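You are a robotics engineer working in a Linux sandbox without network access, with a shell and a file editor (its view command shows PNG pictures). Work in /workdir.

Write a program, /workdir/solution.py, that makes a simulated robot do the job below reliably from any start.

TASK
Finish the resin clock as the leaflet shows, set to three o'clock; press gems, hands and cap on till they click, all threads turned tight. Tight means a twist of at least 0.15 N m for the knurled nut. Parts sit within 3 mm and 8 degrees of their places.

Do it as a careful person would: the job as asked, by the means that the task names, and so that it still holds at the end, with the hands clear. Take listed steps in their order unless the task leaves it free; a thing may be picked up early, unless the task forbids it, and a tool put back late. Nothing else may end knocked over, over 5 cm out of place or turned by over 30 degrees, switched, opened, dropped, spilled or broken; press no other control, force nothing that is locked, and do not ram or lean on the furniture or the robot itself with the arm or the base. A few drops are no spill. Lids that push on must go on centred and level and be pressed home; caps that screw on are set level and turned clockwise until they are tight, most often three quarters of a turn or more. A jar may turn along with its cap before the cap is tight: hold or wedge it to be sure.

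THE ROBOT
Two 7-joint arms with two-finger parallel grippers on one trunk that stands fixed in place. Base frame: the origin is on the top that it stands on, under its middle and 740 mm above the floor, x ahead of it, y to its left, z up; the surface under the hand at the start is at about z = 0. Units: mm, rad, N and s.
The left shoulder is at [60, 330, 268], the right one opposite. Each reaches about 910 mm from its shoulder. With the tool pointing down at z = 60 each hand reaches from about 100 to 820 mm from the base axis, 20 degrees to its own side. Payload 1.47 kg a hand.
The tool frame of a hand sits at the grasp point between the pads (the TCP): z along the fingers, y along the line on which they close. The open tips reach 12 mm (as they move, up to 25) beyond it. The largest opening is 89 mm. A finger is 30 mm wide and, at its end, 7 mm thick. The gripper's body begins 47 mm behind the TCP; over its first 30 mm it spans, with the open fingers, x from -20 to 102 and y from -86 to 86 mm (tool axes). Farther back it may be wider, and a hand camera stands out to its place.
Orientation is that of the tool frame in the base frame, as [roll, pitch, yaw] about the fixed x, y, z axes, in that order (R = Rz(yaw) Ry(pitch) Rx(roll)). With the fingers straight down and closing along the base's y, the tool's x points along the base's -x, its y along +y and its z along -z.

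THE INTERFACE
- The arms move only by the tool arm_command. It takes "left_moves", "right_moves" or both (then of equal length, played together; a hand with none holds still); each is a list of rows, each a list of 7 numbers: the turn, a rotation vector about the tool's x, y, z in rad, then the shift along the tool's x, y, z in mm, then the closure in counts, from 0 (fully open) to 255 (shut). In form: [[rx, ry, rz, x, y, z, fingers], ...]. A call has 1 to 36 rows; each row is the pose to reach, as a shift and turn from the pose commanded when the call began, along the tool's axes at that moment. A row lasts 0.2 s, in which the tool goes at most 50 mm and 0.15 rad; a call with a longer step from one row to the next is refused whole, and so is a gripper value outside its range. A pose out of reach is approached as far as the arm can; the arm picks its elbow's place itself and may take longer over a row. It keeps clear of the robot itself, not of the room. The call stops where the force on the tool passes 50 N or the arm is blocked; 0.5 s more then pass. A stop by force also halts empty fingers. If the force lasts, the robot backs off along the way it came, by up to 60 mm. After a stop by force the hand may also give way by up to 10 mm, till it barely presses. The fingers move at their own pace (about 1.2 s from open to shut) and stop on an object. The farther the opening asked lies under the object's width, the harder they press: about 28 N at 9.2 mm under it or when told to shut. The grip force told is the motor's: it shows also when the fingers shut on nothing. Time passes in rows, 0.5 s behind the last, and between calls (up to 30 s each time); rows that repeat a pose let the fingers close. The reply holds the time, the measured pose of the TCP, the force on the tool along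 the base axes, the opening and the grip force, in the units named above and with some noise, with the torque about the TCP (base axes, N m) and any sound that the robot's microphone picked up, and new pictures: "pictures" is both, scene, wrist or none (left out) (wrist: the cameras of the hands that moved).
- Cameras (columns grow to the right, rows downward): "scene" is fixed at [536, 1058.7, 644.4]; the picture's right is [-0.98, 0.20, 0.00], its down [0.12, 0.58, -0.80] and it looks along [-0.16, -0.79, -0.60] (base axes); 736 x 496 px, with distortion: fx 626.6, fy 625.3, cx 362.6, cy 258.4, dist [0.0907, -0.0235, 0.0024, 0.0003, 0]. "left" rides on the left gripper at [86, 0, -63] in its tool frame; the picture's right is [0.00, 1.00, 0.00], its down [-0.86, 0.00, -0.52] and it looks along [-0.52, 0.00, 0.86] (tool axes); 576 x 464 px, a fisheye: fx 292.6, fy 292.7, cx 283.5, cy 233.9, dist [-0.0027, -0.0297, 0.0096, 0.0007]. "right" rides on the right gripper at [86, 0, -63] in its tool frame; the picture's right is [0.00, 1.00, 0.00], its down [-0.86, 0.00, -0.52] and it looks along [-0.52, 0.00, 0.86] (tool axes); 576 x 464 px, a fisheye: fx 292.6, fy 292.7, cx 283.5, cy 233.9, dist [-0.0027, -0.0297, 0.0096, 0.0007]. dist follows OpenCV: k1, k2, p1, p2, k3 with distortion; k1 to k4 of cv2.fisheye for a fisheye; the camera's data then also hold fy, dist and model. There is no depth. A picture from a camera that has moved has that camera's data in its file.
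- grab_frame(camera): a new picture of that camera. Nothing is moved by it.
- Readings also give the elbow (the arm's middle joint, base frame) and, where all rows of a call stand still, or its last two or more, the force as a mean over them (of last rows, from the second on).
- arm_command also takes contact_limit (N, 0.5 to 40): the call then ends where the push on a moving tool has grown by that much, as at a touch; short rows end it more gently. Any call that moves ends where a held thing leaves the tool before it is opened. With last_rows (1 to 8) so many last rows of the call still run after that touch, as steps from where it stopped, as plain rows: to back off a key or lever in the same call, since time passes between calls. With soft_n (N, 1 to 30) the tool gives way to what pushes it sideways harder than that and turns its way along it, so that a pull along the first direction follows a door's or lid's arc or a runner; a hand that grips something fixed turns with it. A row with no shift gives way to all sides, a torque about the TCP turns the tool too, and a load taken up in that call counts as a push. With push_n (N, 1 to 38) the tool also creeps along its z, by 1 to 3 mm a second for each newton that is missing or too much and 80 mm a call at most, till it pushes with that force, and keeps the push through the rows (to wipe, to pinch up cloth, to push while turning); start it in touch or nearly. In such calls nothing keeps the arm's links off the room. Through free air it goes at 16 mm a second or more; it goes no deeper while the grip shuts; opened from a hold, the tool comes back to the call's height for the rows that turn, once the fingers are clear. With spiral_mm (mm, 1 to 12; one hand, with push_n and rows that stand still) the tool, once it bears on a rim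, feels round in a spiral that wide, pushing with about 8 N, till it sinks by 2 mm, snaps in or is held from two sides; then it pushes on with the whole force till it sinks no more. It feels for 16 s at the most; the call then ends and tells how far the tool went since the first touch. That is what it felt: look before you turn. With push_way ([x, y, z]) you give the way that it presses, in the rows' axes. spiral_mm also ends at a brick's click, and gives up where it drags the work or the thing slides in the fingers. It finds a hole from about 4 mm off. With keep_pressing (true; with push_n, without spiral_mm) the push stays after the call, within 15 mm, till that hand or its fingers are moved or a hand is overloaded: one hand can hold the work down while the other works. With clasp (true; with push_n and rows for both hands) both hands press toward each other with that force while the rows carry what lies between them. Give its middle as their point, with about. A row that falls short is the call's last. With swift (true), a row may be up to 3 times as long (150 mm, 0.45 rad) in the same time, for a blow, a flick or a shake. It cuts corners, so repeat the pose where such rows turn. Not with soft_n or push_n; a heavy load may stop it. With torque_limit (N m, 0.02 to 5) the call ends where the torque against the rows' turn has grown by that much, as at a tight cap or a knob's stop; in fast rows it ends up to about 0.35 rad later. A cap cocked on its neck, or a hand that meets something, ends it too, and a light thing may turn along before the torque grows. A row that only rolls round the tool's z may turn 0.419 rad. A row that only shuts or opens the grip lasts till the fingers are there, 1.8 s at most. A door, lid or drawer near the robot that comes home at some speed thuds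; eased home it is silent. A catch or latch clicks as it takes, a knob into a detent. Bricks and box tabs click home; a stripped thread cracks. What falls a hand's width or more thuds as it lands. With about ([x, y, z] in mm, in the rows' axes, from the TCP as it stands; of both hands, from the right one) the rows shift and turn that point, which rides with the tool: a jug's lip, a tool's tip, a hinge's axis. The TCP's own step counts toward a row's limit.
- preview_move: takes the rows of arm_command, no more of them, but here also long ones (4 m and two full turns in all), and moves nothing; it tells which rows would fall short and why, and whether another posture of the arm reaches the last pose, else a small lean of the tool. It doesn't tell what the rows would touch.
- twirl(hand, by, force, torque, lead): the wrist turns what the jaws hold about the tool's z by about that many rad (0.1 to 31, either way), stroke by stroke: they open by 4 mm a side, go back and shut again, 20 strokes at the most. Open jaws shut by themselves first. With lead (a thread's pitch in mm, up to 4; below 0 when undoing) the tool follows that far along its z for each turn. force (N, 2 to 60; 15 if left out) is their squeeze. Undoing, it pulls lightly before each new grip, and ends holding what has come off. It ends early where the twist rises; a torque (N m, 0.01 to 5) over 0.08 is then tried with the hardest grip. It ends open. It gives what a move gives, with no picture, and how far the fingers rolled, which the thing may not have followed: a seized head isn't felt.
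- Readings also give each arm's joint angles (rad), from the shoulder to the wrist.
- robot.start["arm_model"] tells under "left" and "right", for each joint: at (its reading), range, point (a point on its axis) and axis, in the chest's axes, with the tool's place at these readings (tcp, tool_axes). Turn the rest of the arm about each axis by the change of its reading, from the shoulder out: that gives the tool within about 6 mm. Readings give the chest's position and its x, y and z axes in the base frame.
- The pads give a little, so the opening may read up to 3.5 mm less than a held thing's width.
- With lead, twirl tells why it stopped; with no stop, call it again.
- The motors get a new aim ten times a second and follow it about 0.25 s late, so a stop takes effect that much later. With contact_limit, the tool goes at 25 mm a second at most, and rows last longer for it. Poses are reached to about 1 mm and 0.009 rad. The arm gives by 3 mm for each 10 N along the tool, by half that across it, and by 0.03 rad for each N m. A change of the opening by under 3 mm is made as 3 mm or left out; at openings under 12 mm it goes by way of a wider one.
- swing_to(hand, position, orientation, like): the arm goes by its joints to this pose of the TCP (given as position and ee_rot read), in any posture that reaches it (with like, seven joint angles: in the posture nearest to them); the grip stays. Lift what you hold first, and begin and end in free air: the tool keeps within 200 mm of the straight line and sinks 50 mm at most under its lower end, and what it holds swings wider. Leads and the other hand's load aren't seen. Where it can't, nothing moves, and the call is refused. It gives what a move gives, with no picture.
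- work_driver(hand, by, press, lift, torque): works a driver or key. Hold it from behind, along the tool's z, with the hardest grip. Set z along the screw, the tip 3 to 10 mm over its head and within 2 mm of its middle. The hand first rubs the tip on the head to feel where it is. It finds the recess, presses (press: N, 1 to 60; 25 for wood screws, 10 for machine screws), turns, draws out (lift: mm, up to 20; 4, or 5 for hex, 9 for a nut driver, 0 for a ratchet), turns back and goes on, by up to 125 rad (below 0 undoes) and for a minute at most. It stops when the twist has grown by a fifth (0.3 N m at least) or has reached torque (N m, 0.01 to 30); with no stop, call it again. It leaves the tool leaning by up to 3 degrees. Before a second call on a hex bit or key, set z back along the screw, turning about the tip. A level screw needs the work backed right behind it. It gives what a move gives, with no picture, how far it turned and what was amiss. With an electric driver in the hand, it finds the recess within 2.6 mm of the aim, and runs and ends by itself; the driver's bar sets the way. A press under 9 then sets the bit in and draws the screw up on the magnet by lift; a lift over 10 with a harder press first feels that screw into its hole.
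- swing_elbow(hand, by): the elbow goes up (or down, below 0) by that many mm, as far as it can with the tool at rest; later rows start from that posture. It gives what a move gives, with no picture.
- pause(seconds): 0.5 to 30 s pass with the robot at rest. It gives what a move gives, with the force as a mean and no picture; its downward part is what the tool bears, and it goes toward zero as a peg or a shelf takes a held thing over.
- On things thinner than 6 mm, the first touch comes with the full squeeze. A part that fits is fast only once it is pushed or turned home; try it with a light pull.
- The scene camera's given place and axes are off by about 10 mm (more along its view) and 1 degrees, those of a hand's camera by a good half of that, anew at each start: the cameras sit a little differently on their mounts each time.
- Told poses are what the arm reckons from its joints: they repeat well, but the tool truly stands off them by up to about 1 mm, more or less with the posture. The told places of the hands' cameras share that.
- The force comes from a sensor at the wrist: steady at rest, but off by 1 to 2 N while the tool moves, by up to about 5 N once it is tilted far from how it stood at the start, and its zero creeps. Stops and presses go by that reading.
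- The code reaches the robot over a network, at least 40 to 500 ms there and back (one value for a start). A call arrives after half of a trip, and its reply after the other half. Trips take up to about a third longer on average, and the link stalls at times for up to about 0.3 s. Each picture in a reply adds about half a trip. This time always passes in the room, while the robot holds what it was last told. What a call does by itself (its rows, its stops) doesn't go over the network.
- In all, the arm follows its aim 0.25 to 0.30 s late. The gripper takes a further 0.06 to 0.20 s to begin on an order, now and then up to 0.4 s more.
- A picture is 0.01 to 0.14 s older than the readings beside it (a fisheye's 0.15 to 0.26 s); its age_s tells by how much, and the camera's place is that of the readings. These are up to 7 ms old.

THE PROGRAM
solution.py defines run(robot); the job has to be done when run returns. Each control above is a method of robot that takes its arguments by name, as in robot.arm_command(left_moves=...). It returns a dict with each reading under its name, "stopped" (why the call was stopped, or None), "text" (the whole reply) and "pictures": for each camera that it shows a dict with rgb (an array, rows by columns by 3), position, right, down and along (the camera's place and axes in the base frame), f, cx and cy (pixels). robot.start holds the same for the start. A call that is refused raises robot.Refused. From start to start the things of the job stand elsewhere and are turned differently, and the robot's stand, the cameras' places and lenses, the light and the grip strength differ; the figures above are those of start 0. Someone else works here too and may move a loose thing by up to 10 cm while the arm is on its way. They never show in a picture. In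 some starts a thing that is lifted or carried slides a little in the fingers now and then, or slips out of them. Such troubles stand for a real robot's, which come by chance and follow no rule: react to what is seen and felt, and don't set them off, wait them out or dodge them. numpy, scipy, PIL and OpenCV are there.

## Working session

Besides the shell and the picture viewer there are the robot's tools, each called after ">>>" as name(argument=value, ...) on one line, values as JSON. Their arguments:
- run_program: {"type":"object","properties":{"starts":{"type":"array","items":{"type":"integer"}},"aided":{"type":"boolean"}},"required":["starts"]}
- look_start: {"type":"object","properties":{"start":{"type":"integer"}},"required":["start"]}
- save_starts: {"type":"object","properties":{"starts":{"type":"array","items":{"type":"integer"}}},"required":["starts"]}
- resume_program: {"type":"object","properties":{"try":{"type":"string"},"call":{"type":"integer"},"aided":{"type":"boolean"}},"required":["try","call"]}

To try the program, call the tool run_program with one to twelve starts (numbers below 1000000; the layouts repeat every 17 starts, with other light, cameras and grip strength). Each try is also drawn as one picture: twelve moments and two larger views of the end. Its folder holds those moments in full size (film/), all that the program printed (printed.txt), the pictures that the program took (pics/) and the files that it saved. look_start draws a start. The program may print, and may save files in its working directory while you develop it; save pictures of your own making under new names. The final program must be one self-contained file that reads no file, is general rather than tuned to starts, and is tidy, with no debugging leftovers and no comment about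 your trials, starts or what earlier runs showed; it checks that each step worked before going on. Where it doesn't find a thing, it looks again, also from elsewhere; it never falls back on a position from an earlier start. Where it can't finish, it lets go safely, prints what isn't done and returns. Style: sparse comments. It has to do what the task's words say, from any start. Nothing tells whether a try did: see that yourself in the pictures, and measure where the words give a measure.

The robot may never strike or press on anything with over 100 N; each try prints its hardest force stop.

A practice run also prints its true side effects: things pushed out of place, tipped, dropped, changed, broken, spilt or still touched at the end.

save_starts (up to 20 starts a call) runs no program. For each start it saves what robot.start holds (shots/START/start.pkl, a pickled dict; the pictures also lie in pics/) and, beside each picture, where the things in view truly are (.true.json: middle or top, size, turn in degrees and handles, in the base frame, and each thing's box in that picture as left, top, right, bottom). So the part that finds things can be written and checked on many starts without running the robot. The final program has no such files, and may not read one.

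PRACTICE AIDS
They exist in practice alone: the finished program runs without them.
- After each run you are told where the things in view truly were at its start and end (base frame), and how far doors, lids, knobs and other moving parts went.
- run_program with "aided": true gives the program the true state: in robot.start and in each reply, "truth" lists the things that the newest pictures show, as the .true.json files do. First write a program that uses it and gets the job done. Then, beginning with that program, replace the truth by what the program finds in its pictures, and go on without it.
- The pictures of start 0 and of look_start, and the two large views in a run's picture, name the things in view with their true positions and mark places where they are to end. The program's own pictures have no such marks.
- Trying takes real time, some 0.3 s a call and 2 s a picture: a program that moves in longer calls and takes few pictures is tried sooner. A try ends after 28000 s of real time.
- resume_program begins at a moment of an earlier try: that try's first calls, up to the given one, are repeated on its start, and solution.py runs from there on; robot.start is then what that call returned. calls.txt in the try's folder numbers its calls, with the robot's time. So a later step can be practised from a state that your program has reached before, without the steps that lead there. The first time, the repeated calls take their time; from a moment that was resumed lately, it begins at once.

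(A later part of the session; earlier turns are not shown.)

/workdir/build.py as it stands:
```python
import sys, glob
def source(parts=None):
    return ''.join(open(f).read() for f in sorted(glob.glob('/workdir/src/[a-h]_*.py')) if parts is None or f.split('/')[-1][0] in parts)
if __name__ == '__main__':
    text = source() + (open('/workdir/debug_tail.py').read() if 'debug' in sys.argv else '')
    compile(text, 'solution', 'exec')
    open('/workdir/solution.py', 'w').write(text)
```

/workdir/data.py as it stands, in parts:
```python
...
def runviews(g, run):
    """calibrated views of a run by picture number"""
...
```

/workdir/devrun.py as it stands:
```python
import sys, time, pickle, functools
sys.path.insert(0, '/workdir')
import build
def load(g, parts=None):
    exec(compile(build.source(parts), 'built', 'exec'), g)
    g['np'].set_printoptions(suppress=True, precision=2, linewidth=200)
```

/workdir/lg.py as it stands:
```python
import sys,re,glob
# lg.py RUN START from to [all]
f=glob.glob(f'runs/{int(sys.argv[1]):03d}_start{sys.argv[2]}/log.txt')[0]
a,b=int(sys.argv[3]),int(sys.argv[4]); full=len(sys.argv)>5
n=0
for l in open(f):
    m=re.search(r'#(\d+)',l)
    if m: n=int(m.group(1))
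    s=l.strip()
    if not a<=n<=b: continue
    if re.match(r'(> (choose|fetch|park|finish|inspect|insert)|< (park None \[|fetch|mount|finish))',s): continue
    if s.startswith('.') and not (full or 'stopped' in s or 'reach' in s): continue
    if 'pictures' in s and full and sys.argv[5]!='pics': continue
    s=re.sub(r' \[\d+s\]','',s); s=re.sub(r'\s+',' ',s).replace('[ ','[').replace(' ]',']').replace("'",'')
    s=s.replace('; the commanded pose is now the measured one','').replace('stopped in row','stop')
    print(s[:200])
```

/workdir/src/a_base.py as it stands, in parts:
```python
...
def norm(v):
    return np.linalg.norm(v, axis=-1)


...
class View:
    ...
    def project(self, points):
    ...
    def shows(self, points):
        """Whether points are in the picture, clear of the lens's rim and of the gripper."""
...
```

>>> run_program(starts=[1,10,11,13,14,15,17,19], aided=true)

```text
start 1: the program ran to its end; ended at 472 s after 242 calls; force stops 0; side effects: none; picture: runs/029_start1/film.png
truly, at the start (base frame, mm): pink rosette middle [426.0, -507.0, 4.0], turned 118.0 degrees; red gem middle [457.0, -25.0, 11.0], turned 90.0 degrees; red gem middle [475.0, 24.0, 11.0], turned -170.0 degrees; black gem middle [283.0, 222.0, 11.0], turned 31.0 degrees; orange gem middle [99.0, -201.0, 11.0], turned -2.0 degrees; orange gem middle [66.0, -164.0, 11.0], turned 119.0 degrees; black gem middle [244.0, 109.0, 17.0], turned -90.0 degrees; green gem middle [471.0, 145.0, 11.0], turned -116.0 degrees; green gem middle [304.0, -80.0, 11.0], turned 95.0 degrees; black gem middle [106.0, 24.0, 11.0], turned -121.0 degrees; purple gem middle [424.0, 108.0, 11.0], turned 174.0 degrees; purple gem middle [480.0, 75.0, 11.0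], turned 58.0 degrees; black gem middle [103.0, -105.0, 11.0], turned -104.0 degrees; knurled nut middle [226.0, -503.0, 5.0], turned -136.0 degrees; hour hand middle [393.0, -442.0, 5.0], turned 3.0 degrees; minute hand middle [198.0, -650.0, 5.0], turned -112.0 degrees
truly, at the end (base frame, mm): pink rosette middle [426.0, -507.0, 4.0], turned 118.0 degrees; red gem middle [457.0, -25.0, 11.0], turned 90.0 degrees; red gem middle [475.0, 24.0, 11.0], turned -170.0 degrees; black gem middle [311.0, -316.0, 35.0], turned -149.0 degrees; orange gem middle [99.0, -201.0, 11.0], turned -2.0 degrees; orange gem middle [66.0, -164.0, 11.0], turned 119.0 degrees; black gem middle [244.0, 109.0, 17.0], turned -90.0 degrees; green gem middle [304.0, -80.0, 11.0], turned 95.0 degrees; black gem middle [216.0, -221.0, 36.0], turned 144.0 degrees; purple gem middle [424.0, 108.0, 11.0], turned 174.0 degrees; purple gem middle [480.0, 75.0, 11.0], turned 58.0 degrees; black gem middle [405.0, -220.0, 35.0], turned 93.0 degrees; knurled nut middle [226.0, -503.0, 5.0], turned -136.0 degrees; hour hand middle [393.0, -442.0, 5.0], turned 3.0 degrees; minute hand middle [198.0, -650.0, 5.0], turned -112.0 degrees; spindle cap middle [148.0, -495.0, 7.0], turned 128.0 degrees
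Stopped: the black gem at 6 is on but not fast or not straight. Not done: black gem at 6, black gem at 9, red gem at 1, red gem at 2, orange gem at 4, orange gem at 5, purple gem at 10, purple gem at 11, green gem at 7, green gem at 8, rosette, nut, hour hand at 3, minute hand at 12, cap.
events press+ press+ press- press- press- press- press- calls 173 627s

start 10: the program ran to its end; ended at 1495 s after 713 calls; force stops 0; side effects: none; picture: runs/029_start10/film.png
truly, at the start (base frame, mm): pink rosette middle [505.0, -558.0, 4.0], turned -90.0 degrees; red gem middle [315.0, 84.0, 11.0], turned 81.0 degrees; red gem middle [396.0, 62.0, 11.0], turned -19.0 degrees; black gem middle [234.0, 109.0, 11.0], turned -172.0 degrees; orange gem middle [70.0, 106.0, 11.0], turned 92.0 degrees; orange gem middle [354.0, -22.0, 11.0], turned 122.0 degrees; black gem middle [195.0, -66.0, 17.0], turned -29.0 degrees; green gem middle [184.0, -250.0, 11.0], turned 88.0 degrees; green gem middle [262.0, -129.0, 11.0], turned 34.0 degrees; black gem middle [94.0, -170.0, 11.0], turned 134.0 degrees; purple gem middle [310.0, -35.0, 11.0], turned -4.0 degrees; purple gem middle [281.0, 22.0, 11.0], turned -149.0 degrees; black gem middle [267.0, -365.0, 11.0], turned 25.0 degrees; knurled nut middle [608.0, -469.0, 5.0], turned 145.0 degrees; hour hand middle [720.0, -484.0, 5.0], turned 65.0 degrees; minute hand middle [611.0, -312.0, 5.0], turned 74.0 degrees
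truly, at the end (base frame, mm): pink rosette middle [375.0, -219.0, 36.0], turned 44.0 degrees; red gem middle [467.0, -195.0, 35.0], turned -100.0 degrees; red gem middle [467.0, -245.0, 35.0], turned 55.0 degrees; black gem middle [307.0, -285.0, 35.0], turned 22.0 degrees; orange gem middle [399.0, -311.0, 35.0], turned -104.0 degrees; orange gem middle [350.0, -310.0, 35.0], turned 135.0 degrees; black gem middle [309.0, -151.0, 35.0], turned -179.0 degrees; green gem middle [283.0, -242.0, 35.0], turned 71.0 degrees; green gem middle [284.0, -193.0, 35.0], turned 108.0 degrees; black gem middle [443.0, -153.0, 35.0], turned 74.0 degrees; purple gem middle [401.0, -127.0, 35.0], turned -155.0 degrees; purple gem middle [352.0, -127.0, 35.0], turned -136.0 degrees; black gem middle [442.0, -287.0, 35.0], turned 54.0 degrees; knurled nut middle [375.0, -219.0, 44.0], turned -41.0 degrees; hour hand middle [393.0, -235.0, 56.0], turned -44.0 degrees; minute hand middle [400.0, -193.0, 65.0], turned -44.0 degrees
events press+ press+ press+ press+ press+ press+ press+ press+ align press+ unwind press+ calls 585 1988s

start 11: the program ran to its end; ended at 1491 s after 694 calls; force stops 0; side effects: none; picture: runs/029_start11/film.png
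truly, at the start (base frame, mm): pink rosette middle [547.0, -402.0, 4.0], turned -93.0 degrees; red gem middle [481.0, 9.0, 11.0], turned -79.0 degrees; red gem middle [338.0, -66.0, 11.0], turned 31.0 degrees; black gem middle [462.0, 134.0, 11.0], turned -33.0 degrees; orange gem middle [85.0, -93.0, 11.0], turned -160.0 degrees; orange gem middle [189.0, 133.0, 11.0], turned -13.0 degrees; black gem middle [181.0, 78.0, 11.0], turned 68.0 degrees; green gem middle [352.0, 194.0, 11.0], turned -174.0 degrees; green gem middle [69.0, -46.0, 11.0], turned -179.0 degrees; black gem middle [443.0, -35.0, 11.0], turned -4.0 degrees; purple gem middle [69.0, -139.0, 11.0], turned 126.0 degrees; purple gem middle [405.0, 112.0, 11.0], turned 44.0 degrees; black gem middle [470.0, 207.0, 11.0], turned 95.0 degrees; knurled nut middle [361.0, -549.0, 5.0], turned -69.0 degrees; hour hand middle [300.0, -564.0, 5.0], turned -38.0 degrees; minute hand middle [142.0, -164.0, 5.0], turned 42.0 degrees
truly, at the end (base frame, mm): pink rosette middle [547.0, -402.0, 4.0], turned -93.0 degrees; red gem middle [481.0, 9.0, 11.0], turned -79.0 degrees; red gem middle [338.0, -66.0, 11.0], turned 31.0 degrees; black gem middle [449.0, 61.0, 11.0], turned -123.0 degrees; orange gem middle [85.0, -93.0, 11.0], turned -160.0 degrees; orange gem middle [189.0, 133.0, 11.0], turned -13.0 degrees; black gem middle [311.0, -315.0, 35.0], turned -112.0 degrees; green gem middle [352.0, 194.0, 11.0], turned -174.0 degrees; green gem middle [69.0, -46.0, 11.0], turned -179.0 degrees; black gem middle [406.0, -220.0, 35.0], turned -169.0 degrees; purple gem middle [69.0, -139.0, 11.0], turned 126.0 degrees; purple gem middle [405.0, 112.0, 11.0], turned 44.0 degrees; black gem middle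 [415.0, -10.0, 11.0], turned -11.0 degrees; knurled nut middle [361.0, -549.0, 5.0], turned -69.0 degrees; hour hand middle [300.0, -564.0, 5.0], turned -38.0 degrees; minute hand middle [142.0, -164.0, 5.0], turned 42.0 degrees
Stopped: the black gem at 6 would not go on. Not done: black gem at 6, black gem at 9, red gem at 1, red gem at 2, orange gem at 4, orange gem at 5, purple gem at 10, purple gem at 11, green gem at 7, green gem at 8, rosette, nut, hour hand at 3, minute hand at 12, cap.
events unwind press+ press+ set_down mount set_down mount set_down mount set_down mount unwind set_down mount unwind set_down mount survey set_down mount unwind set_down mount search set_down mount unwind unwind survey set_down mount set_down mount set_down mount set_down mount calls 496 1801s

start 13: the program ran to its end; ended at 1859 s after 901 calls; force stops 0; side effects: none; picture: runs/029_start13/film.png
truly, at the start (base frame, mm): pink rosette middle [165.0, 12.0, 4.0], turned -163.0 degrees; red gem middle [703.0, 314.0, 11.0], turned -98.0 degrees; red gem middle [366.0, 368.0, 11.0], turned 60.0 degrees; black gem middle [253.0, 391.0, 11.0], turned 102.0 degrees; orange gem middle [473.0, 421.0, 11.0], turned -4.0 degrees; orange gem middle [620.0, 277.0, 8.0], turned 115.0 degrees; black gem middle [605.0, 228.0, 11.0], turned -154.0 degrees; green gem middle [653.0, 303.0, 11.0], turned -4.0 degrees; green gem middle [791.0, 398.0, 11.0], turned -17.0 degrees; black gem middle [602.0, 549.0, 11.0], turned 56.0 degrees; purple gem middle [401.0, 409.0, 11.0], turned 66.0 degrees; purple gem middle [368.0, 497.0, 11.0], turned 45.0 degrees; black gem middle [337.0, 400.0, 11.0], turned 179.0 degrees; knurled nut middle [265.0, 99.0, 5.0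], turned -116.0 degrees; hour hand middle [37.0, 170.0, 5.0], turned -92.0 degrees; minute hand middle [283.0, 5.0, 5.0], turned 21.0 degrees
truly, at the end (base frame, mm): pink rosette middle [418.0, 191.0, 36.0], turned -136.0 degrees; red gem middle [439.0, 99.0, 35.0], turned 6.0 degrees; red gem middle [390.0, 100.0, 35.0], turned 163.0 degrees; black gem middle [348.0, 126.0, 35.0], turned 54.0 degrees; orange gem middle [326.0, 218.0, 35.0], turned 6.0 degrees; orange gem middle [325.0, 169.0, 35.0], turned 113.0 degrees; black gem middle [486.0, 256.0, 35.0], turned 10.0 degrees; green gem middle [444.0, 282.0, 35.0], turned 131.0 degrees; green gem middle [395.0, 283.0, 35.0], turned -17.0 degrees; black gem middle [352.0, 260.0, 35.0], turned 159.0 degrees; purple gem middle [508.0, 164.0, 35.0], turned 127.0 degrees; purple gem middle [510.0, 213.0, 35.0], turned 134.0 degrees; black gem middle [483.0, 122.0, 35.0], turned -94.0 degrees; knurled nut middle [417.0, 191.0, 44.0], turned 61.0 degrees; hour hand middle [400.0, 174.0, 56.0], turned -135.0 degrees; minute hand middle [441.0, 164.0, 65.0], turned -138.0 degrees
events unwind press+ set_down set_down press+ set_down set_down set_down unwind press+ press+ press+ press+ press+ set_down press+ unwind align press+ set_down press+ calls 746 2312s

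start 14: the program ran to its end; ended at 2107 s after 1085 calls; force stops 0; side effects: none; picture: runs/029_start14/film.png
truly, at the start (base frame, mm): pink rosette middle [447.0, -459.0, 4.0], turned -25.0 degrees; red gem middle [231.0, -111.0, 11.0], turned -16.0 degrees; red gem middle [102.0, -106.0, 11.0], turned 53.0 degrees; black gem middle [489.0, -59.0, 11.0], turned -179.0 degrees; orange gem middle [147.0, -19.0, 11.0], turned -131.0 degrees; orange gem middle [159.0, -135.0, 11.0], turned 107.0 degrees; black gem middle [507.0, 46.0, 11.0], turned -33.0 degrees; green gem middle [270.0, 141.0, 11.0], turned -44.0 degrees; green gem middle [476.0, -103.0, 11.0], turned 18.0 degrees; black gem middle [529.0, 124.0, 11.0], turned -128.0 degrees; purple gem middle [446.0, -16.0, 11.0], turned 11.0 degrees; purple gem middle [436.0, -82.0, 11.0], turned -121.0 degrees; black gem middle [160.0, -231.0, 11.0], turned -120.0 degrees; knurled nut middle [261.0, -478.0, 5.0], turned -56.0 degrees; hour hand middle [178.0, -553.0, 5.0], turned 97.0 degrees; minute hand middle [399.0, -634.0, 5.0], turned -20.0 degrees
truly, at the end (base frame, mm): pink rosette middle [361.0, -270.0, 36.0], turned 135.0 degrees; red gem middle [408.0, -352.0, 35.0], turned -154.0 degrees; red gem middle [443.0, -317.0, 35.0], turned -112.0 degrees; black gem middle [360.0, -365.0, 35.0], turned -74.0 degrees; orange gem middle [278.0, -317.0, 35.0], turned -71.0 degrees; orange gem middle [313.0, -352.0, 35.0], turned -73.0 degrees; black gem middle [266.0, -269.0, 35.0], turned 162.0 degrees; green gem middle [279.0, -222.0, 35.0], turned 165.0 degrees; green gem middle [313.0, -187.0, 35.0], turned 152.0 degrees; black gem middle [361.0, -175.0, 35.0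], turned 82.0 degrees; purple gem middle [443.0, -222.0, 35.0], turned 71.0 degrees; purple gem middle [408.0, -188.0, 35.0], turned -92.0 degrees; black gem middle [456.0, -270.0, 35.0], turned 77.0 degrees; knurled nut middle [361.0, -270.0, 49.0], turned 129.0 degrees; hour hand middle [178.0, -553.0, 5.0], turned 97.0 degrees; minute hand middle [399.0, -634.0, 5.0], turned -20.0 degrees
Stopped: the nut was not found. Not done: nut, hour hand at 3, minute hand at 12, cap.
events press+ press+ unwind press+ search recover mount set_down set_down unwind search recover mount unwind set_down set_down survey unwind survey press+ press+ press+ insert- search recover mount search take- search take- search take- set_down unwind press+ unwind press+ insert- search recover mount survey unwind survey calls 855 2415s

start 15: the program ran to its end; ended at 2437 s after 1024 calls; force stops 0; side effects: pressed on garage wall north with the arm or base; picture: runs/029_start15/film.png
truly, at the start (base frame, mm): pink rosette middle [140.0, -152.0, 4.0], turned -44.0 degrees; red gem middle [516.0, 78.0, 11.0], turned 143.0 degrees; red gem middle [676.0, 274.0, 11.0], turned 92.0 degrees; black gem middle [360.0, 335.0, 11.0], turned 16.0 degrees; orange gem middle [542.0, 187.0, 11.0], turned -165.0 degrees; orange gem middle [196.0, 250.0, 11.0], turned 54.0 degrees; black gem middle [595.0, 195.0, 11.0], turned -51.0 degrees; green gem middle [292.0, 361.0, 11.0], turned -42.0 degrees; green gem middle [758.0, 330.0, 11.0], turned 175.0 degrees; black gem middle [720.0, 223.0, 11.0], turned 1.0 degrees; purple gem middle [613.0, 428.0, 11.0], turned -1.0 degrees; purple gem middle [643.0, 318.0, 11.0], turned 6.0 degrees; black gem middle [242.0,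 403.0, 11.0], turned 136.0 degrees; knurled nut middle [239.0, -89.0, 5.0], turned 97.0 degrees; hour hand middle [173.0, -69.0, 5.0], turned -101.0 degrees; minute hand middle [92.0, 100.0, 5.0], turned 5.0 degrees
truly, at the end (base frame, mm): pink rosette middle [140.0, -152.0, 4.0], turned -44.0 degrees; red gem middle [516.0, 78.0, 11.0], turned 143.0 degrees; red gem middle [676.0, 274.0, 11.0], turned 92.0 degrees; black gem middle [414.0, 53.0, 35.0], turned 107.0 degrees; orange gem middle [542.0, 187.0, 11.0], turned -165.0 degrees; orange gem middle [196.0, 250.0, 11.0], turned 54.0 degrees; black gem middle [651.0, 187.0, 11.0], turned -97.0 degrees; green gem middle [292.0, 361.0, 11.0], turned -42.0 degrees; green gem middle [758.0, 330.0, 11.0], turned 175.0 degrees; black gem middle [280.0, 52.0, 35.0], turned -59.0 degrees; purple gem middle [613.0, 428.0, 11.0], turned -1.0 degrees; purple gem middle [643.0, 318.0, 11.0], turned 6.0 degrees; black gem middle [279.0, 186.0, 35.0], turned 90.0 degrees; knurled nut middle [239.0, -89.0, 5.0], turned 97.0 degrees; hour hand middle [173.0, -69.0, 5.0], turned -101.0 degrees; minute hand middle [92.0, 100.0, 5.0], turned 5.0 degrees
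Stopped: the black gem at 9 would not go on. Not done: black gem at 9, red gem at 1, red gem at 2, orange gem at 4, orange gem at 5, purple gem at 10, purple gem at 11, green gem at 7, green gem at 8, rosette, nut, hour hand at 3, minute hand at 12, cap.
events search take- press+ unwind press+ search survey unwind survey survey unwind search search search survey unwind unwind survey survey unwind search survey survey search survey unwind unwind survey search unwind survey unwind survey search calls 738 2972s

start 17: the program ran to its end; ended at 1498 s after 771 calls; force stops 0; side effects: none; picture: runs/029_start17/film.png
truly, at the start (base frame, mm): pink rosette middle [119.0, 124.0, 4.0], turned 130.0 degrees; red gem middle [254.0, 310.0, 11.0], turned 5.0 degrees; red gem middle [739.0, 336.0, 11.0], turned 1.0 degrees; black gem middle [750.0, 211.0, 11.0], turned 57.0 degrees; orange gem middle [741.0, 281.0, 11.0], turned -9.0 degrees; orange gem middle [455.0, 501.0, 11.0], turned -150.0 degrees; black gem middle [651.0, 558.0, 11.0], turned -73.0 degrees; green gem middle [479.0, 343.0, 9.0], turned -178.0 degrees; green gem middle [684.0, 194.0, 11.0], turned -11.0 degrees; black gem middle [398.0, 429.0, 11.0], turned 122.0 degrees; purple gem middle [604.0, 160.0, 11.0], turned 66.0 degrees; purple gem middle [626.0, 209.0, 11.0], turned -168.0 degrees; black gem middle [548.0, 110.0, 11.0], turned -149.0 degrees; knurled nut middle [356.0, -21.0, 5.0], turned -36.0 degrees; hour hand middle [199.0, 129.0, 5.0], turned 134.0 degrees; minute hand middle [189.0, -88.0, 5.0], turned -3.0 degrees
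truly, at the end (base frame, mm): pink rosette middle [417.0, 191.0, 36.0], turned -90.0 degrees; red gem middle [392.0, 100.0, 35.0], turned -26.0 degrees; red gem middle [441.0, 99.0, 35.0], turned 106.0 degrees; black gem middle [486.0, 257.0, 35.0], turned -33.0 degrees; orange gem middle [326.0, 168.0, 35.0], turned 95.0 degrees; orange gem middle [326.0, 217.0, 35.0], turned -106.0 degrees; black gem middle [484.0, 123.0, 35.0], turned 16.0 degrees; green gem middle [444.0, 282.0, 35.0], turned 39.0 degrees; green gem middle [394.0, 283.0, 35.0], turned -116.0 degrees; black gem middle [351.0, 259.0, 35.0], turned -134.0 degrees; purple gem middle [510.0, 214.0, 35.0], turned -70.0 degrees; purple gem middle [509.0, 165.0, 35.0], turned -35.0 degrees; black gem middle [350.0, 125.0, 35.0], turned 60.0 degrees; knurled nut middle [418.0, 191.0, 44.0], turned 129.0 degrees; hour hand middle [401.0, 174.0, 56.0], turned -134.0 degrees; minute hand middle [443.0, 166.0, 65.0], turned -135.0 degrees
events unwind press+ press+ press+ search take- search take- search take- press+ press+ press+ set_down set_down press+ press+ calls 632 2004s

start 19: the program ran to its end; ended at 2186 s after 1136 calls; force stops 0; side effects: none; picture: runs/029_start19/film.png
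truly, at the start (base frame, mm): pink rosette middle [118.0, -183.0, 4.0], turned 52.0 degrees; red gem middle [465.0, -105.0, 11.0], turned 35.0 degrees; red gem middle [482.0, -29.0, 11.0], turned 106.0 degrees; black gem middle [504.0, 54.0, 11.0], turned 112.0 degrees; orange gem middle [199.0, -264.0, 11.0], turned -66.0 degrees; orange gem middle [366.0, -126.0, 11.0], turned 134.0 degrees; black gem middle [464.0, -39.0, 11.0], turned -133.0 degrees; green gem middle [534.0, -49.0, 11.0], turned 174.0 degrees; green gem middle [231.0, -33.0, 11.0], turned -83.0 degrees; black gem middle [402.0, 167.0, 11.0], turned -146.0 degrees; purple gem middle [197.0, -176.0, 11.0], turned 4.0 degrees; purple gem middle [145.0, -90.0, 11.0], turned -35.0 degrees; black gem middle [179.0, 6.0, 11.0], turned -26.0 degrees; knurled nut middle [173.0, -338.0, 5.0], turned -24.0 degrees; hour hand middle [359.0, -481.0, 5.0], turned -87.0 degrees; minute hand middle [446.0, -572.0, 5.0], turned -93.0 degrees
truly, at the end (base frame, mm): pink rosette middle [360.0, -270.0, 36.0], turned -46.0 degrees; red gem middle [405.0, -354.0, 35.0], turned 138.0 degrees; red gem middle [441.0, -320.0, 35.0], turned -136.0 degrees; black gem middle [265.0, -267.0, 35.0], turned -54.0 degrees; orange gem middle [276.0, -315.0, 35.0], turned -98.0 degrees; orange gem middle [310.0, -351.0, 35.0], turned -138.0 degrees; black gem middle [363.0, -175.0, 35.0], turned 24.0 degrees; green gem middle [279.0, -220.0, 35.0], turned 96.0 degrees; green gem middle [315.0, -186.0, 35.0], turned -161.0 degrees; black gem middle [357.0, -365.0, 35.0], turned 32.0 degrees; purple gem middle [410.0, -189.0, 35.0], turned -13.0 degrees; purple gem middle [444.0, -225.0, 35.0], turned 129.0 degrees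; black gem middle [455.0, -273.0, 35.0], turned 47.0 degrees; knurled nut middle [360.0, -270.0, 44.0], turned -60.0 degrees; hour hand middle [360.0, -294.0, 56.0], turned -89.0 degrees; minute hand middle [396.0, -271.0, 65.0], turned -91.0 degrees
events unwind press+ unwind set_down search search search set_down set_down unwind survey unwind search recover set_down set_down set_down take- search recover unwind survey set_down unwind press+ press+ press+ press+ press+ press+ set_down set_down press+ set_down set_down press+ press+ calls 917 2582s
```

```bash
cd /workdir && python3 lg.py 29 1 120 175 all 2>/dev/null | grep -v -E "straighten" | cut -c1-200 | head -70
```

```text
. #120 339 r [311.4 -314. 57.2] F [0.1 0.6 0.1] g 0.0
. #121 340 r [310.4 -314.8 56.7] F [-0.4 0.8 -0.1] g 0.0
. #122 342 r {contact_limit: 4.0} [311. -314.7 45.8] F [-0.4 1. 0.5] g 0.0 TOUCH
. #123 344 r {push_n: 14} [311.4 -314.7 45.7] F [-7.4 0.3 14.5] g 0.0
. #124 346 r {push_n: 22} [311.6 -314.6 45.5] F [-9.2 -1.2 21.9] g 0.0
. #125 348 r {push_n: 30} [310.9 -314.6 44.4] F [-14.5 0.3 29.2] g 0.0 heard: snap
. #126 350 r [310.8 -314.6 44.6] F [-3.5 1.3 6.6] g 0.0
. #127 352 r [310.6 -314.6 44.5] F [-0.3 0.7 0.2] g 30.0
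. #128 354 r [310.7 -314.5 72.7] F [-0.3 0.8 0.2] g 30.0
< press True
. #129 355 r [310.5 -314.6 106.3] F [-0.4 0.8 0.2] g 30.0
< inspect <black gem [312.3 -314.7 36.5] yaw 270 tilt 0 fl 24 m 0.86 s 239 mg 0>
truth [(black gem, [311.0, -315.0, 35.0], -149.0, 0)]
. #131 363 r [202.6 -615. 290.9] F [-0.1 0.7 0.1] g 30.0
. #132 366 r [-119.8 -543.4 289.2] F [-0.5 0.9 0.] g 30.0
. #133 367 r swing_elbow {by: 200} [-119.7 -543.9 289.] F [-0.1 0.8 0.] g 30.0
. #134 373 l [364. 230.3 290.5] F [-0.1 0.1 -0.5] g 88.8
. #135 379 l [128.3 25.7 87.] F [-0.1 -0.2 -0.5] g 88.8 q [-0.2 -0.8 1.3 2.6 1. 1.4 0.4]
. #136 380 l [121.9 24.9 65.2] F [0.1 -0.2 -0.4] g 88.8 q [-0.2 -0.8 1.3 2.6 1.1 1.3 0.4]
> examine #137 l <black gem [105.5 24.9 12.5] yaw 0 tilt 0 fl 0 m 0.85 s 278 mg 795>
. #138 384 l [116.3 37. 65.] F [-0.3 -0.1 -0.3] g 88.8 q [0.1 -0.9 1.1 2.8 1.3 1.2 1.1]
. #140 394 l [126.2 44.9 239.4] F [-0.2 -0.2 -0.4] g 88.8
. #141 398 l [116.3 35.4 65.1] F [-0.2 -0.3 -0.5] g 88.8
< examine <black gem [105.4 24.6 12.5] yaw 0 tilt 0 fl 0 m 0.88 s 323 mg 171>
truth [(black gem, [106.0, 24.0, 11.0], -121.0, 0)]
< choose <grip black gem yaw 240 lean -0.40 swing 0.00 depth 2.0 tip [105. 23.9 10.7] open 34>
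> take #142 l <grip black gem yaw 240 lean -0.40 swing 0.00 depth 2.0 tip [105. 23.9 10.7] open 34>
. #143 406 l [126.7 54.7 109.9] F [-0.1 -0.3 -0.6] g 34.1 q [0.4 -0.6 0.8 2.7 0.6 1.1 0.5]
. #144 410 l [115.1 42.1 61.7] F [-0.3 -0.4 -0.2] g 34.1 q [0.5 -0.7 0.8 3. 1.3 0.8 1.3]
. #146 414 l {contact_limit: 8} [108.4 29.8 24.9] F [-0.5 -0.4 -0.6] g 34.1 q [0.6 -0.3 0.8 2.9 1.4 0.5 1.2]
. #147 417 l {contact_limit: 5} [104.8 23.6 10.6] F [-0.3 -0.4 -0.3] g 34.1 q [0.6 -0.2 0.9 2.9 1.5 0.4 1.1]
. #148 419 l [104.9 23.8 10.5] F [-0.3 -0.4 -0.3] g 22.1 q [0.6 -0.2 0.9 2.9 1.5 0.4 1.1]
. #149 421 l [105.1 23.5 35.9] F [-0.3 -0.3 -0.6] g 22.1 q [0.6 -0.4 0.8 2.9 1.4 0.5 1.3]
< take True
> mount #149 l black gem at 6
> find_hole #149 l 6
. #150 425 l [187.9 -205.4 74.5] F [0. 0. -1.1] g 22.1
< find_hole [215.1 -220.5 32.]
. #152 428 l [214.5 -220.8 55.] F [0. 0. -0.7] g 22.1
. #153 430 l [213.8 -219.2 45.9] F [-0.1 -0.1 -0.9] g 22.1
. #154 431 l [214.5 -219.5 45.9] F [-0.1 0. -1.1] g 22.1
. #155 432 l [214.8 -219.8 46.9] F [0. -0.1 -1.] g 22.1
. #156 433 l [213.8 -220.6 46.7] F [0.2 0.1 -1.2] g 22.1
. #157 434 l [214.5 -219.8 46.7] F [0. 0. -0.9] g 22.1
! held [(black gem, array([0.4, -0.1, 1.7]), 148.0, 0)]
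. #159 438 l {contact_limit: 4.0} [214.3 -219.5 38.2] F [0.1 0.2 -0.8] g 22.1 TOUCH
. #160 440 l {push_n: 14} [214.6 -220.8 38.1] F [-1.2 5.4 13.8] g 22.1
< insert True
. #161 442 l [214.5 -220.6 38.1] F [0. 0.1 -1.2] g 33.6
. #162 443 l [223.9 -226.1 58.2] F [0. -0.1 -0.8] g 33.6
. #163 446 l [234.2 -227.5 102.9] F [0. -0.1 -1.1] g 33.6
< inspect <black gem [214.3 -221.5 36.5] yaw 180 tilt 0 fl 24 m 0.90 s 374 mg 0>
truth [(black gem, [216.0, -221.0, 36.0], 144.0, 0)]
> press #164 l black gem at 6 [215.4 -221.3 40.]
! no reach [215.4 -221.3 57.] 4: the arm would meet the other arm; short by 6.0 mm and 0.07 rad; no clear posture reaches the last pose fro
! no reach [215.4 -221.3 57.] 15: the arm would meet the other arm; short by 2.0 mm and 0.122 rad; no clear posture reaches the last pose f
! no reach [215.4 -221.3 57.] 21: the arm would meet the other arm; short by 16.0 mm and 0.017 rad; no clear posture reaches the last pose
! no reach [215.4 -221.3 57.] 10: the arm would meet the other arm; short by 4.0 mm and 0.122 rad; no clear posture reaches the last pose f
! no reach [215.4 -221.3 57.] 7: the arm would meet the other arm; short by 4.0 mm and 0.105 rad; no clear posture reaches the last pose fr
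< press False
. #165 451 l [233.7 -227.9 103.2] F [0.1 -0.1 -0.9] g 0.0
< inspect <black gem [214.3 -221.5 36.5] yaw 180 tilt 0 fl 24 m 0.92 s 387 mg 0>
truth [(black gem, [216.0, -221.0, 36.0], 144.0, 0)]
> press #166 l black gem at 6 [214.3 -221.5 36.5]
! no reach [214.3 -221.5 57.] 4: the arm would meet the other arm; short by 7.0 mm and 0.07 rad; no clear posture reaches the last pose fro
! no reach [214.3 -221.5 57.] 15: the arm would meet the other arm; short by 2.0 mm and 0.157 rad; no clear posture reaches the last pose f
! no reach [214.3 -221.5 57.] 21: the arm would meet the other arm; short by 17.0 mm and 0.035 rad; no clear posture reaches the last pose
! no reach [214.3 -221.5 57.] 10: the arm would meet the other arm; short by 4.0 mm and 0.14 rad; no clear posture reaches the last pose fr
! no reach [214.3 -221.5 57.] 7: the arm would meet the other arm; short by 3.0 mm and 0.105 rad; no clear posture reaches the last pose fr
< press False
```

```bash
cd /workdir && python3 lg.py 29 11 125 215 2>/dev/null | grep -v -E "straighten" | cut -c1-200 | head -60
```

```text
< press True
< inspect <black gem [312.3 -315.1 36.5] yaw 270 tilt 0 fl 24 m 0.83 s 214 mg 0>
truth [(black gem, [311.0, -315.0, 35.0], -112.0, 0)]
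> examine #134 l <black gem [469.3 206.6 12.5] yaw 0 tilt 0 fl 0 m 0.88 s 272 mg 914>
< examine <black gem [471. 206.3 12.5] yaw 0 tilt 0 fl 0 m 0.92 s 388 mg 74>
truth [(black gem, [470.0, 207.0, 11.0], 95.0, 0)]
< choose <grip black gem yaw 30 lean 0.00 swing 0.00 depth 2.0 tip [471. 206.3 10.5] open 34>
> take #136 l <grip black gem yaw 30 lean 0.00 swing 0.00 depth 2.0 tip [471. 206.3 10.5] open 34>
< take True
> mount #142 l black gem at 6
! no reach [215.7 -219.9 34.8] 14: the arm would meet the other arm; short by 4.0 mm and 0.017 rad; another posture of the arm reaches the l
! no reach [215.9 -219.9 34.8] 14: the arm would meet the other arm; short by 4.0 mm and 0.0 rad; another posture of the arm reaches the las
! no reach [215.6 -220. 34.8] 21: the arm would meet the other arm; short by 4.0 mm and 0.017 rad; another posture of the arm reaches the l
! no reach [216. -220.1 34.8] 14: the arm would meet the other arm; short by 4.0 mm and 0.0 rad; another posture of the arm reaches the las
! no reach [215.6 -220.2 34.8] 29: the arm would meet the other arm; short by 6.0 mm and 0.035 rad; another posture of the arm reaches the l
> set_down #142 l
< set_down None
> examine #154 r <black gem [461.3 133.3 12.5] yaw 0 tilt 0 fl 0 m 0.87 s 265 mg 886>
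< examine <black gem [461.2 133.7 12.5] yaw 0 tilt 0 fl 0 m 0.95 s 350 mg 72>
truth [(black gem, [462.0, 134.0, 11.0], -33.0, 0)]
< choose <grip black gem yaw 240 lean 0.00 swing 0.00 depth 2.0 tip [461.2 133.7 10.5] open 34>
> take #157 r <grip black gem yaw 240 lean 0.00 swing 0.00 depth 2.0 tip [461.2 133.7 10.5] open 34>
< take True
> mount #164 r black gem at 6
> set_down #164 r
< set_down None
> examine #178 l <black gem [414.1 -10.2 12.5] yaw 210 tilt 0 fl 0 m 0.00 s 0 mg 0>
< examine <black gem [414.7 -9.9 12.5] yaw 0 tilt 0 fl 0 m 0.93 s 410 mg 78>
truth [(black gem, [414.0, -10.0, 11.0], -56.0, 0)]
< choose <grip black gem yaw 45 lean 0.00 swing 0.00 depth 2.0 tip [414.7 -9.9 10.5] open 34>
> take #180 l <grip black gem yaw 45 lean 0.00 swing 0.00 depth 2.0 tip [414.7 -9.9 10.5] open 34>
< take True
> mount #187 l black gem at 6
! no reach [215.7 -219.9 34.4] 11: the arm would meet the other arm; short by 24.0 mm and 0.087 rad; another posture of the arm reaches the
! no reach [215.9 -219.9 34.4] 9: the arm would meet the other arm; short by 22.0 mm and 0.0 rad; another posture of the arm reaches the las
! no reach [215.6 -220. 34.4] 18: the arm would meet the other arm; short by 7.0 mm and 0.052 rad; another posture of the arm reaches the l
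! no reach [216. -220.1 34.4] 11: the arm would meet the other arm; short by 21.0 mm and 0.07 rad; another posture of the arm reaches the l
! no reach [215.6 -220.2 34.4] 26: the arm would meet the other arm; short by 13.0 mm and 0.14 rad; another posture of the arm reaches the l
! no reach [215.7 -219.9 34.4] 13: the arm would meet the other arm; short by 24.0 mm and 0.105 rad; another posture of the arm reaches the
> set_down #187 l
< set_down None
> examine #199 r <black gem [449.1 59.8 12.5] yaw 60 tilt 0 fl 0 m 0.00 s 0 mg 0>
< examine <black gem [449.7 60.5 12.5] yaw 0 tilt 0 fl 0 m 0.94 s 351 mg 43>
truth [(black gem, [450.0, 61.0, 11.0], 27.0, 0)]
< choose <grip black gem yaw 225 lean 0.00 swing 0.00 depth 2.0 tip [449.7 60.5 10.5] open 34>
> take #201 r <grip black gem yaw 225 lean 0.00 swing 0.00 depth 2.0 tip [449.7 60.5 10.5] open 34>
< take True
> mount #208 r black gem at 6
> set_down #208 r
< set_down None
```

```bash
cd /workdir && python3 lg.py 29 15 30 330 2>/dev/null | grep -v -E "straighten|^<(red|green|orange|purple|nut|cap|rosette|hour|minute)" | cut -c1-170 | head -110
```

```text
< calibrate 
> survey #33
< survey None
<black gem [359.5 333.6 12.5] yaw 0 tilt 0 fl 0 m 0.87 s 324 mg 1089>
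<black gem [243. 401.6 12.5] yaw 0 tilt 0 fl 0 m 0.82 s 305 mg 1003>
<black gem [595. 194.5 12.5] yaw 0 tilt 0 fl 0 m 0.86 s 267 mg 893>
<black gem [720.6 222.9 12.5] yaw 0 tilt 0 fl 0 m 0.80 s 240 mg 943>
> examine #59 l <black gem [359.5 333.6 12.5] yaw 0 tilt 0 fl 0 m 0.87 s 324 mg 1089>
< examine <black gem [359.7 333.9 12.5] yaw 0 tilt 0 fl 0 m 0.93 s 402 mg 70>
truth [(black gem, [360.0, 335.0, 11.0], 16.0, 0)]
< choose <grip black gem yaw 45 lean 0.00 swing 0.00 depth 2.0 tip [359.7 333.9 10.5] open 34>
> take #61 l <grip black gem yaw 45 lean 0.00 swing 0.00 depth 2.0 tip [359.7 333.9 10.5] open 34>
< take True
> mount #67 l black gem at 12
> find_hole #67 l 12
< find_hole [413.8 52.5 32.]
! held [(black gem, array([-0.9, -0.3, 1.5]), 106.0, 0)]
< insert True
< inspect <black gem [414.5 51.2 36.5] yaw 315 tilt 0 fl 24 m 0.80 s 281 mg 0>
truth [(black gem, [414.0, 52.0, 35.0], 107.0, 0)]
> examine #83 l <black gem [595. 194.5 12.5] yaw 0 tilt 0 fl 0 m 0.86 s 267 mg 893>
< examine <black gem [595.3 194.5 12.5] yaw 0 tilt 0 fl 0 m 0.93 s 387 mg 43>
truth [(black gem, [595.0, 195.0, 11.0], -51.0, 0)]
< choose <grip black gem yaw 30 lean 0.00 swing 0.00 depth 2.0 tip [595.3 194.5 10.5] open 34>
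> take #85 l <grip black gem yaw 30 lean 0.00 swing 0.00 depth 2.0 tip [595.3 194.5 10.5] open 34>
> search #93 l [595.3 194.5 12.5]
< search None
< take False
> examine #100 l <black gem [719.3 222.7 12.5] yaw 0 tilt 0 fl 0 m 0.86 s 302 mg 521>
< examine <black gem [720.5 223.3 12.5] yaw 0 tilt 0 fl 0 m 0.93 s 342 mg 87>
truth [(black gem, [720.0, 223.0, 11.0], 1.0, 0)]
< choose <grip black gem yaw 195 lean 0.00 swing 0.00 depth 2.0 tip [720.5 223.3 10.5] open 34>
> take #102 l <grip black gem yaw 195 lean 0.00 swing 0.00 depth 2.0 tip [720.5 223.3 10.5] open 34>
< take True
> mount #110 l black gem at 3
> find_hole #110 l 3
< find_hole [279.5 51.9 32.]
! held [(black gem, array([0.5, -0.3, 2.2]), -59.0, 2)]
< insert True
< inspect <black gem [280.1 51.4 36.5] yaw 225 tilt 0 fl 24 m 0.77 s 228 mg 0>
truth [(black gem, [280.0, 52.0, 36.0], -59.0, 0)]
> press #126 l black gem at 3 [279.6 51.9 37.4]
< press True
< inspect <black gem [281.4 50.7 36.5] yaw 225 tilt 0 fl 24 m 0.79 s 222 mg 0>
truth [(black gem, [280.0, 52.0, 35.0], -59.0, 0)]
> examine #139 l <black gem [243. 401.6 12.5] yaw 0 tilt 0 fl 0 m 0.82 s 305 mg 1003>
< examine <black gem [242.6 403. 12.5] yaw 0 tilt 0 fl 0 m 0.93 s 387 mg 137>
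truth [(black gem, [242.0, 403.0, 11.0], 136.0, 0)]
< choose <grip black gem yaw 195 lean 0.00 swing 0.00 depth 2.0 tip [250.3 405.1 10.5] open 34>
> take #143 l <grip black gem yaw 195 lean 0.00 swing 0.00 depth 2.0 tip [250.3 405.1 10.5] open 34>
< take True
> mount #150 l black gem at 6
> find_hole #150 l 6
< find_hole [279.3 185.6 32.]
! held [(black gem, array([-0.2, -0.4, 1.8]), 92.0, 1)]
< insert True
< inspect <black gem [278.7 184.8 36.5] yaw 135 tilt 0 fl 24 m 0.96 s 298 mg 0>
truth [(black gem, [279.0, 186.0, 36.0], 91.0, 0)]
> press #163 l black gem at 6 [279.6 185.7 37.4]
< press True
< inspect <black gem [279.7 185.1 36.5] yaw 135 tilt 0 fl 24 m 0.96 s 301 mg 0>
truth [(black gem, [279.0, 186.0, 35.0], 90.0, 0)]
> examine #174 l <black gem [651.3 187.5 12.5] yaw 0 tilt 0 fl 0 m 0.70 s 131 mg 203>
< examine None
> search #176 l [651.3 187.5 12.5]
< search None
> examine #184 l <black gem [651.2 185.2 12.5] yaw 0 tilt 0 fl 0 m 0.68 s 125 mg 297>
< examine <hour hand [651.4 183.5 5.8] yaw 92 tilt 171 fl 0 m 0.47 s 583 mg 55>
truth [(black gem, [651.0, 187.0, 11.0], -97.0, 90)]
> survey #186 False
< survey None
> survey #210 True
! no reach [268. 234.8 219.7] 5: the arm would meet the other arm; short by 7.0 mm and 0.017 rad; no clear posture reaches the last pose fr
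! no reach [231.2 198. 219.7] 10: the arm would meet the other arm; short by 15.0 mm and 0.087 rad; no clear posture reaches the last pose
! no path [-91. 185.2 219.7]
! no path [-96.1 211.2 219.7]
! no path [-76.2 163.2 219.7]
. #225 636 r [208.1 -21.2 221.4] F [0.2 0.2 -0.8] g 88.8 q [-1.1 1. 2.4 2.6 -0.8 1.2 0.6] stop 4 (right hand): the arm was blocked (forearm on something outside)
! no path [-148.4 211.2 196.1]
! no path [-113.2 126.2 196.1]
! no path [-74.2 100.2 196.1]
! no path [-139.2 165.2 196.1]
! no path [-76.2 163.2 219.7]
! no path [-91. 185.2 219.7]
! no path [-96.1 211.2 219.7]
! no path [-91. 185.2 219.7]
! no path [-83.2 -214.5 219.7]
! no reach [-97.9 -236.5 219.7] 20: the arm would meet the robots body; short by 10.0 mm and 0.035 rad; another posture of the arm reaches t
! no reach [-103.1 -262.5 219.7] 20: the arm would meet the robots body; short by 45.0 mm and 0.122 rad; no clear posture reaches the last po
! no path [-81.1 -151.5 196.1]
! no reach [-120.1 -177.5 196.1] 22: the arm would meet the robots body; short by 61.0 mm and 0.192 rad; another posture of the arm reaches t
! no reach [-146.2 -216.5 196.1] 24: the arm would meet the robots body; short by 76.0 mm and 0.279 rad; another posture of the arm reaches t
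! no path [-83.2 -214.5 219.7]
! no path [-103.1 -262.5 219.7]
! no path [-97.9 -236.5 219.7]
! no path [-120.1 -177.5 196.1]
! no path [-146.2 -216.5 196.1]
! no path [-81.1 -151.5 196.1]
< survey None
<black gem [651.2 185.8 12.5] yaw 0 tilt 0 fl 0 m 0.63 s 105 mg 271>
> examine #274 l <black gem [651.2 185.8 12.5] yaw 0 tilt 0 fl 0 m 0.63 s 105 mg 271>
< examine <hour hand [651.5 183.6 5.8] yaw 91 tilt 171 fl 0 m 0.50 s 556 mg 57>
truth [(black gem, [651.0, 187.0, 11.0], -97.0, 90)]
> survey #276 False
< survey None
<black gem [651.9 187.6 12.5] yaw 0 tilt 0 fl 0 m 0.56 s 72 mg 100>
> examine #305 l <black gem [651.9 187.6 12.5] yaw 0 tilt 0 fl 0 m 0.56 s 72 mg 100>
< examine None
> search #310 l [651.9 187.6 12.5]
< search None
```

```bash
cd /workdir && python3 lg.py 29 15 85 98 all | cut -c1-150; cat > near.py <<'E'
# near.py RUN START x y z first last [half]: crops around a place from pictures taken near it
import sys,glob
from devrun import load
load(globals(),'abcd')
import data
run=glob.glob(f'runs/{int(sys.argv[1]):03d}_start{sys.argv[2]}')[0]; c=np.array(sys.argv[3:6],float); a,b=map(int,sys.argv[6:8]); h=int(sys.argv[8]) if len(sys.argv)>8 else 70
dial,V,ns=data.runviews(globals(),run); ims=[]
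for n in ns:
    if a<=n<=b:
        v=V(n)
        if not v.shows(c) or norm(v.p-c)>400: continue
        u=v.project(c).round().astype(int)
        im=cv2.copyMakeBorder(v.rgb,h,h,h,h,0)[u[1]:u[1]+2*h,u[0]:u[0]+2*h,::-1]
        im=cv2.resize(im,(300,300),interpolation=cv2.INTER_CUBIC); cv2.putText(im,str(n),(3,20),0,.7,(0,255,255),2); ims.append(im)
ims=ims[:10]; ims+=[ims[0]*0]*(-len(ims)%5)
cv2.imwrite('v/a.png',np.vstack([np.hstack(ims[i:i+5]) for i in range(0,len(ims),5)]))
E
python3 near.py 29 15 651 187 10 120 270
```

```text
< examine <black gem [595.3 194.5 12.5] yaw 0 tilt 0 fl 0 m 0.93 s 387 mg 43>
truth [(black gem, [595.0, 195.0, 11.0], -51.0, 0)]
< choose <grip black gem yaw 30 lean 0.00 swing 0.00 depth 2.0 tip [595.3 194.5 10.5] open 34>
> take #85 l <grip black gem yaw 30 lean 0.00 swing 0.00 depth 2.0 tip [595.3 194.5 10.5] open 34>
. #86 259 l [597.2 199.4 109.6] F [0.1 -0.2 0.3] g 33.6 q [-0.6 0.7 1.1 1.7 -0.7 1.2 -0.6]
. #87 262 l [595.4 194.6 65.5] F [0. -0.3 0.4] g 33.6 q [-0.7 0.9 1.2 1.8 -1. 1.2 -1.8]
. #89 266 l {contact_limit: 8} [595.2 194.6 25.7] F [-0.1 -0.4 0.2] g 33.6 q [-0.7 1. 1.2 1.8 -1. 1.1 -1.8]
. #90 269 l {contact_limit: 5} [595.9 195.1 11.5] F [0. -0.3 0.1] g 33.6 q [-0.7 1. 1.1 1.8 -1. 1.1 -1.7]
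. #91 270 l [595.9 195. 11.4] F [0.2 -0.3 0.] g 0.0 q [-0.7 1. 1.1 1.8 -1. 1.1 -1.7]
. #92 272 l [595.9 195.1 11.4] F [-0.1 -0.4 0.1] g 34.0 q [-0.7 1. 1.1 1.8 -1. 1.1 -1.7]
. #93 274 l [595.9 194.2 41.1] F [-0.1 -0.3 0.2] g 34.0 q [-0.7 0.9 1.2 1.8 -1. 1.1 -1.8]
> search #93 l [595.3 194.5 12.5]
. #94 276 l [596.1 194.5 211.] F [-0.2 -0.3 0.1] g 34.0 q [-0.8 0.8 1.4 1.6 -0.8 1.5 -2.]
. #96 283 l [583.2 226.3 204.9] F [-0.3 -0.3 0.1] g 34.0 q [-0.5 0.5 1. 1.5 -0.4 1.5 0.3]
. #97 288 l [571.8 251.4 200.7] F [-0.4 -0.3 -0.1] g 34.0 q [-0.6 0.1 0.7 2. 0.3 0.9 1.9]
< search None
< take False
> straighten #98 l
< straighten None
```

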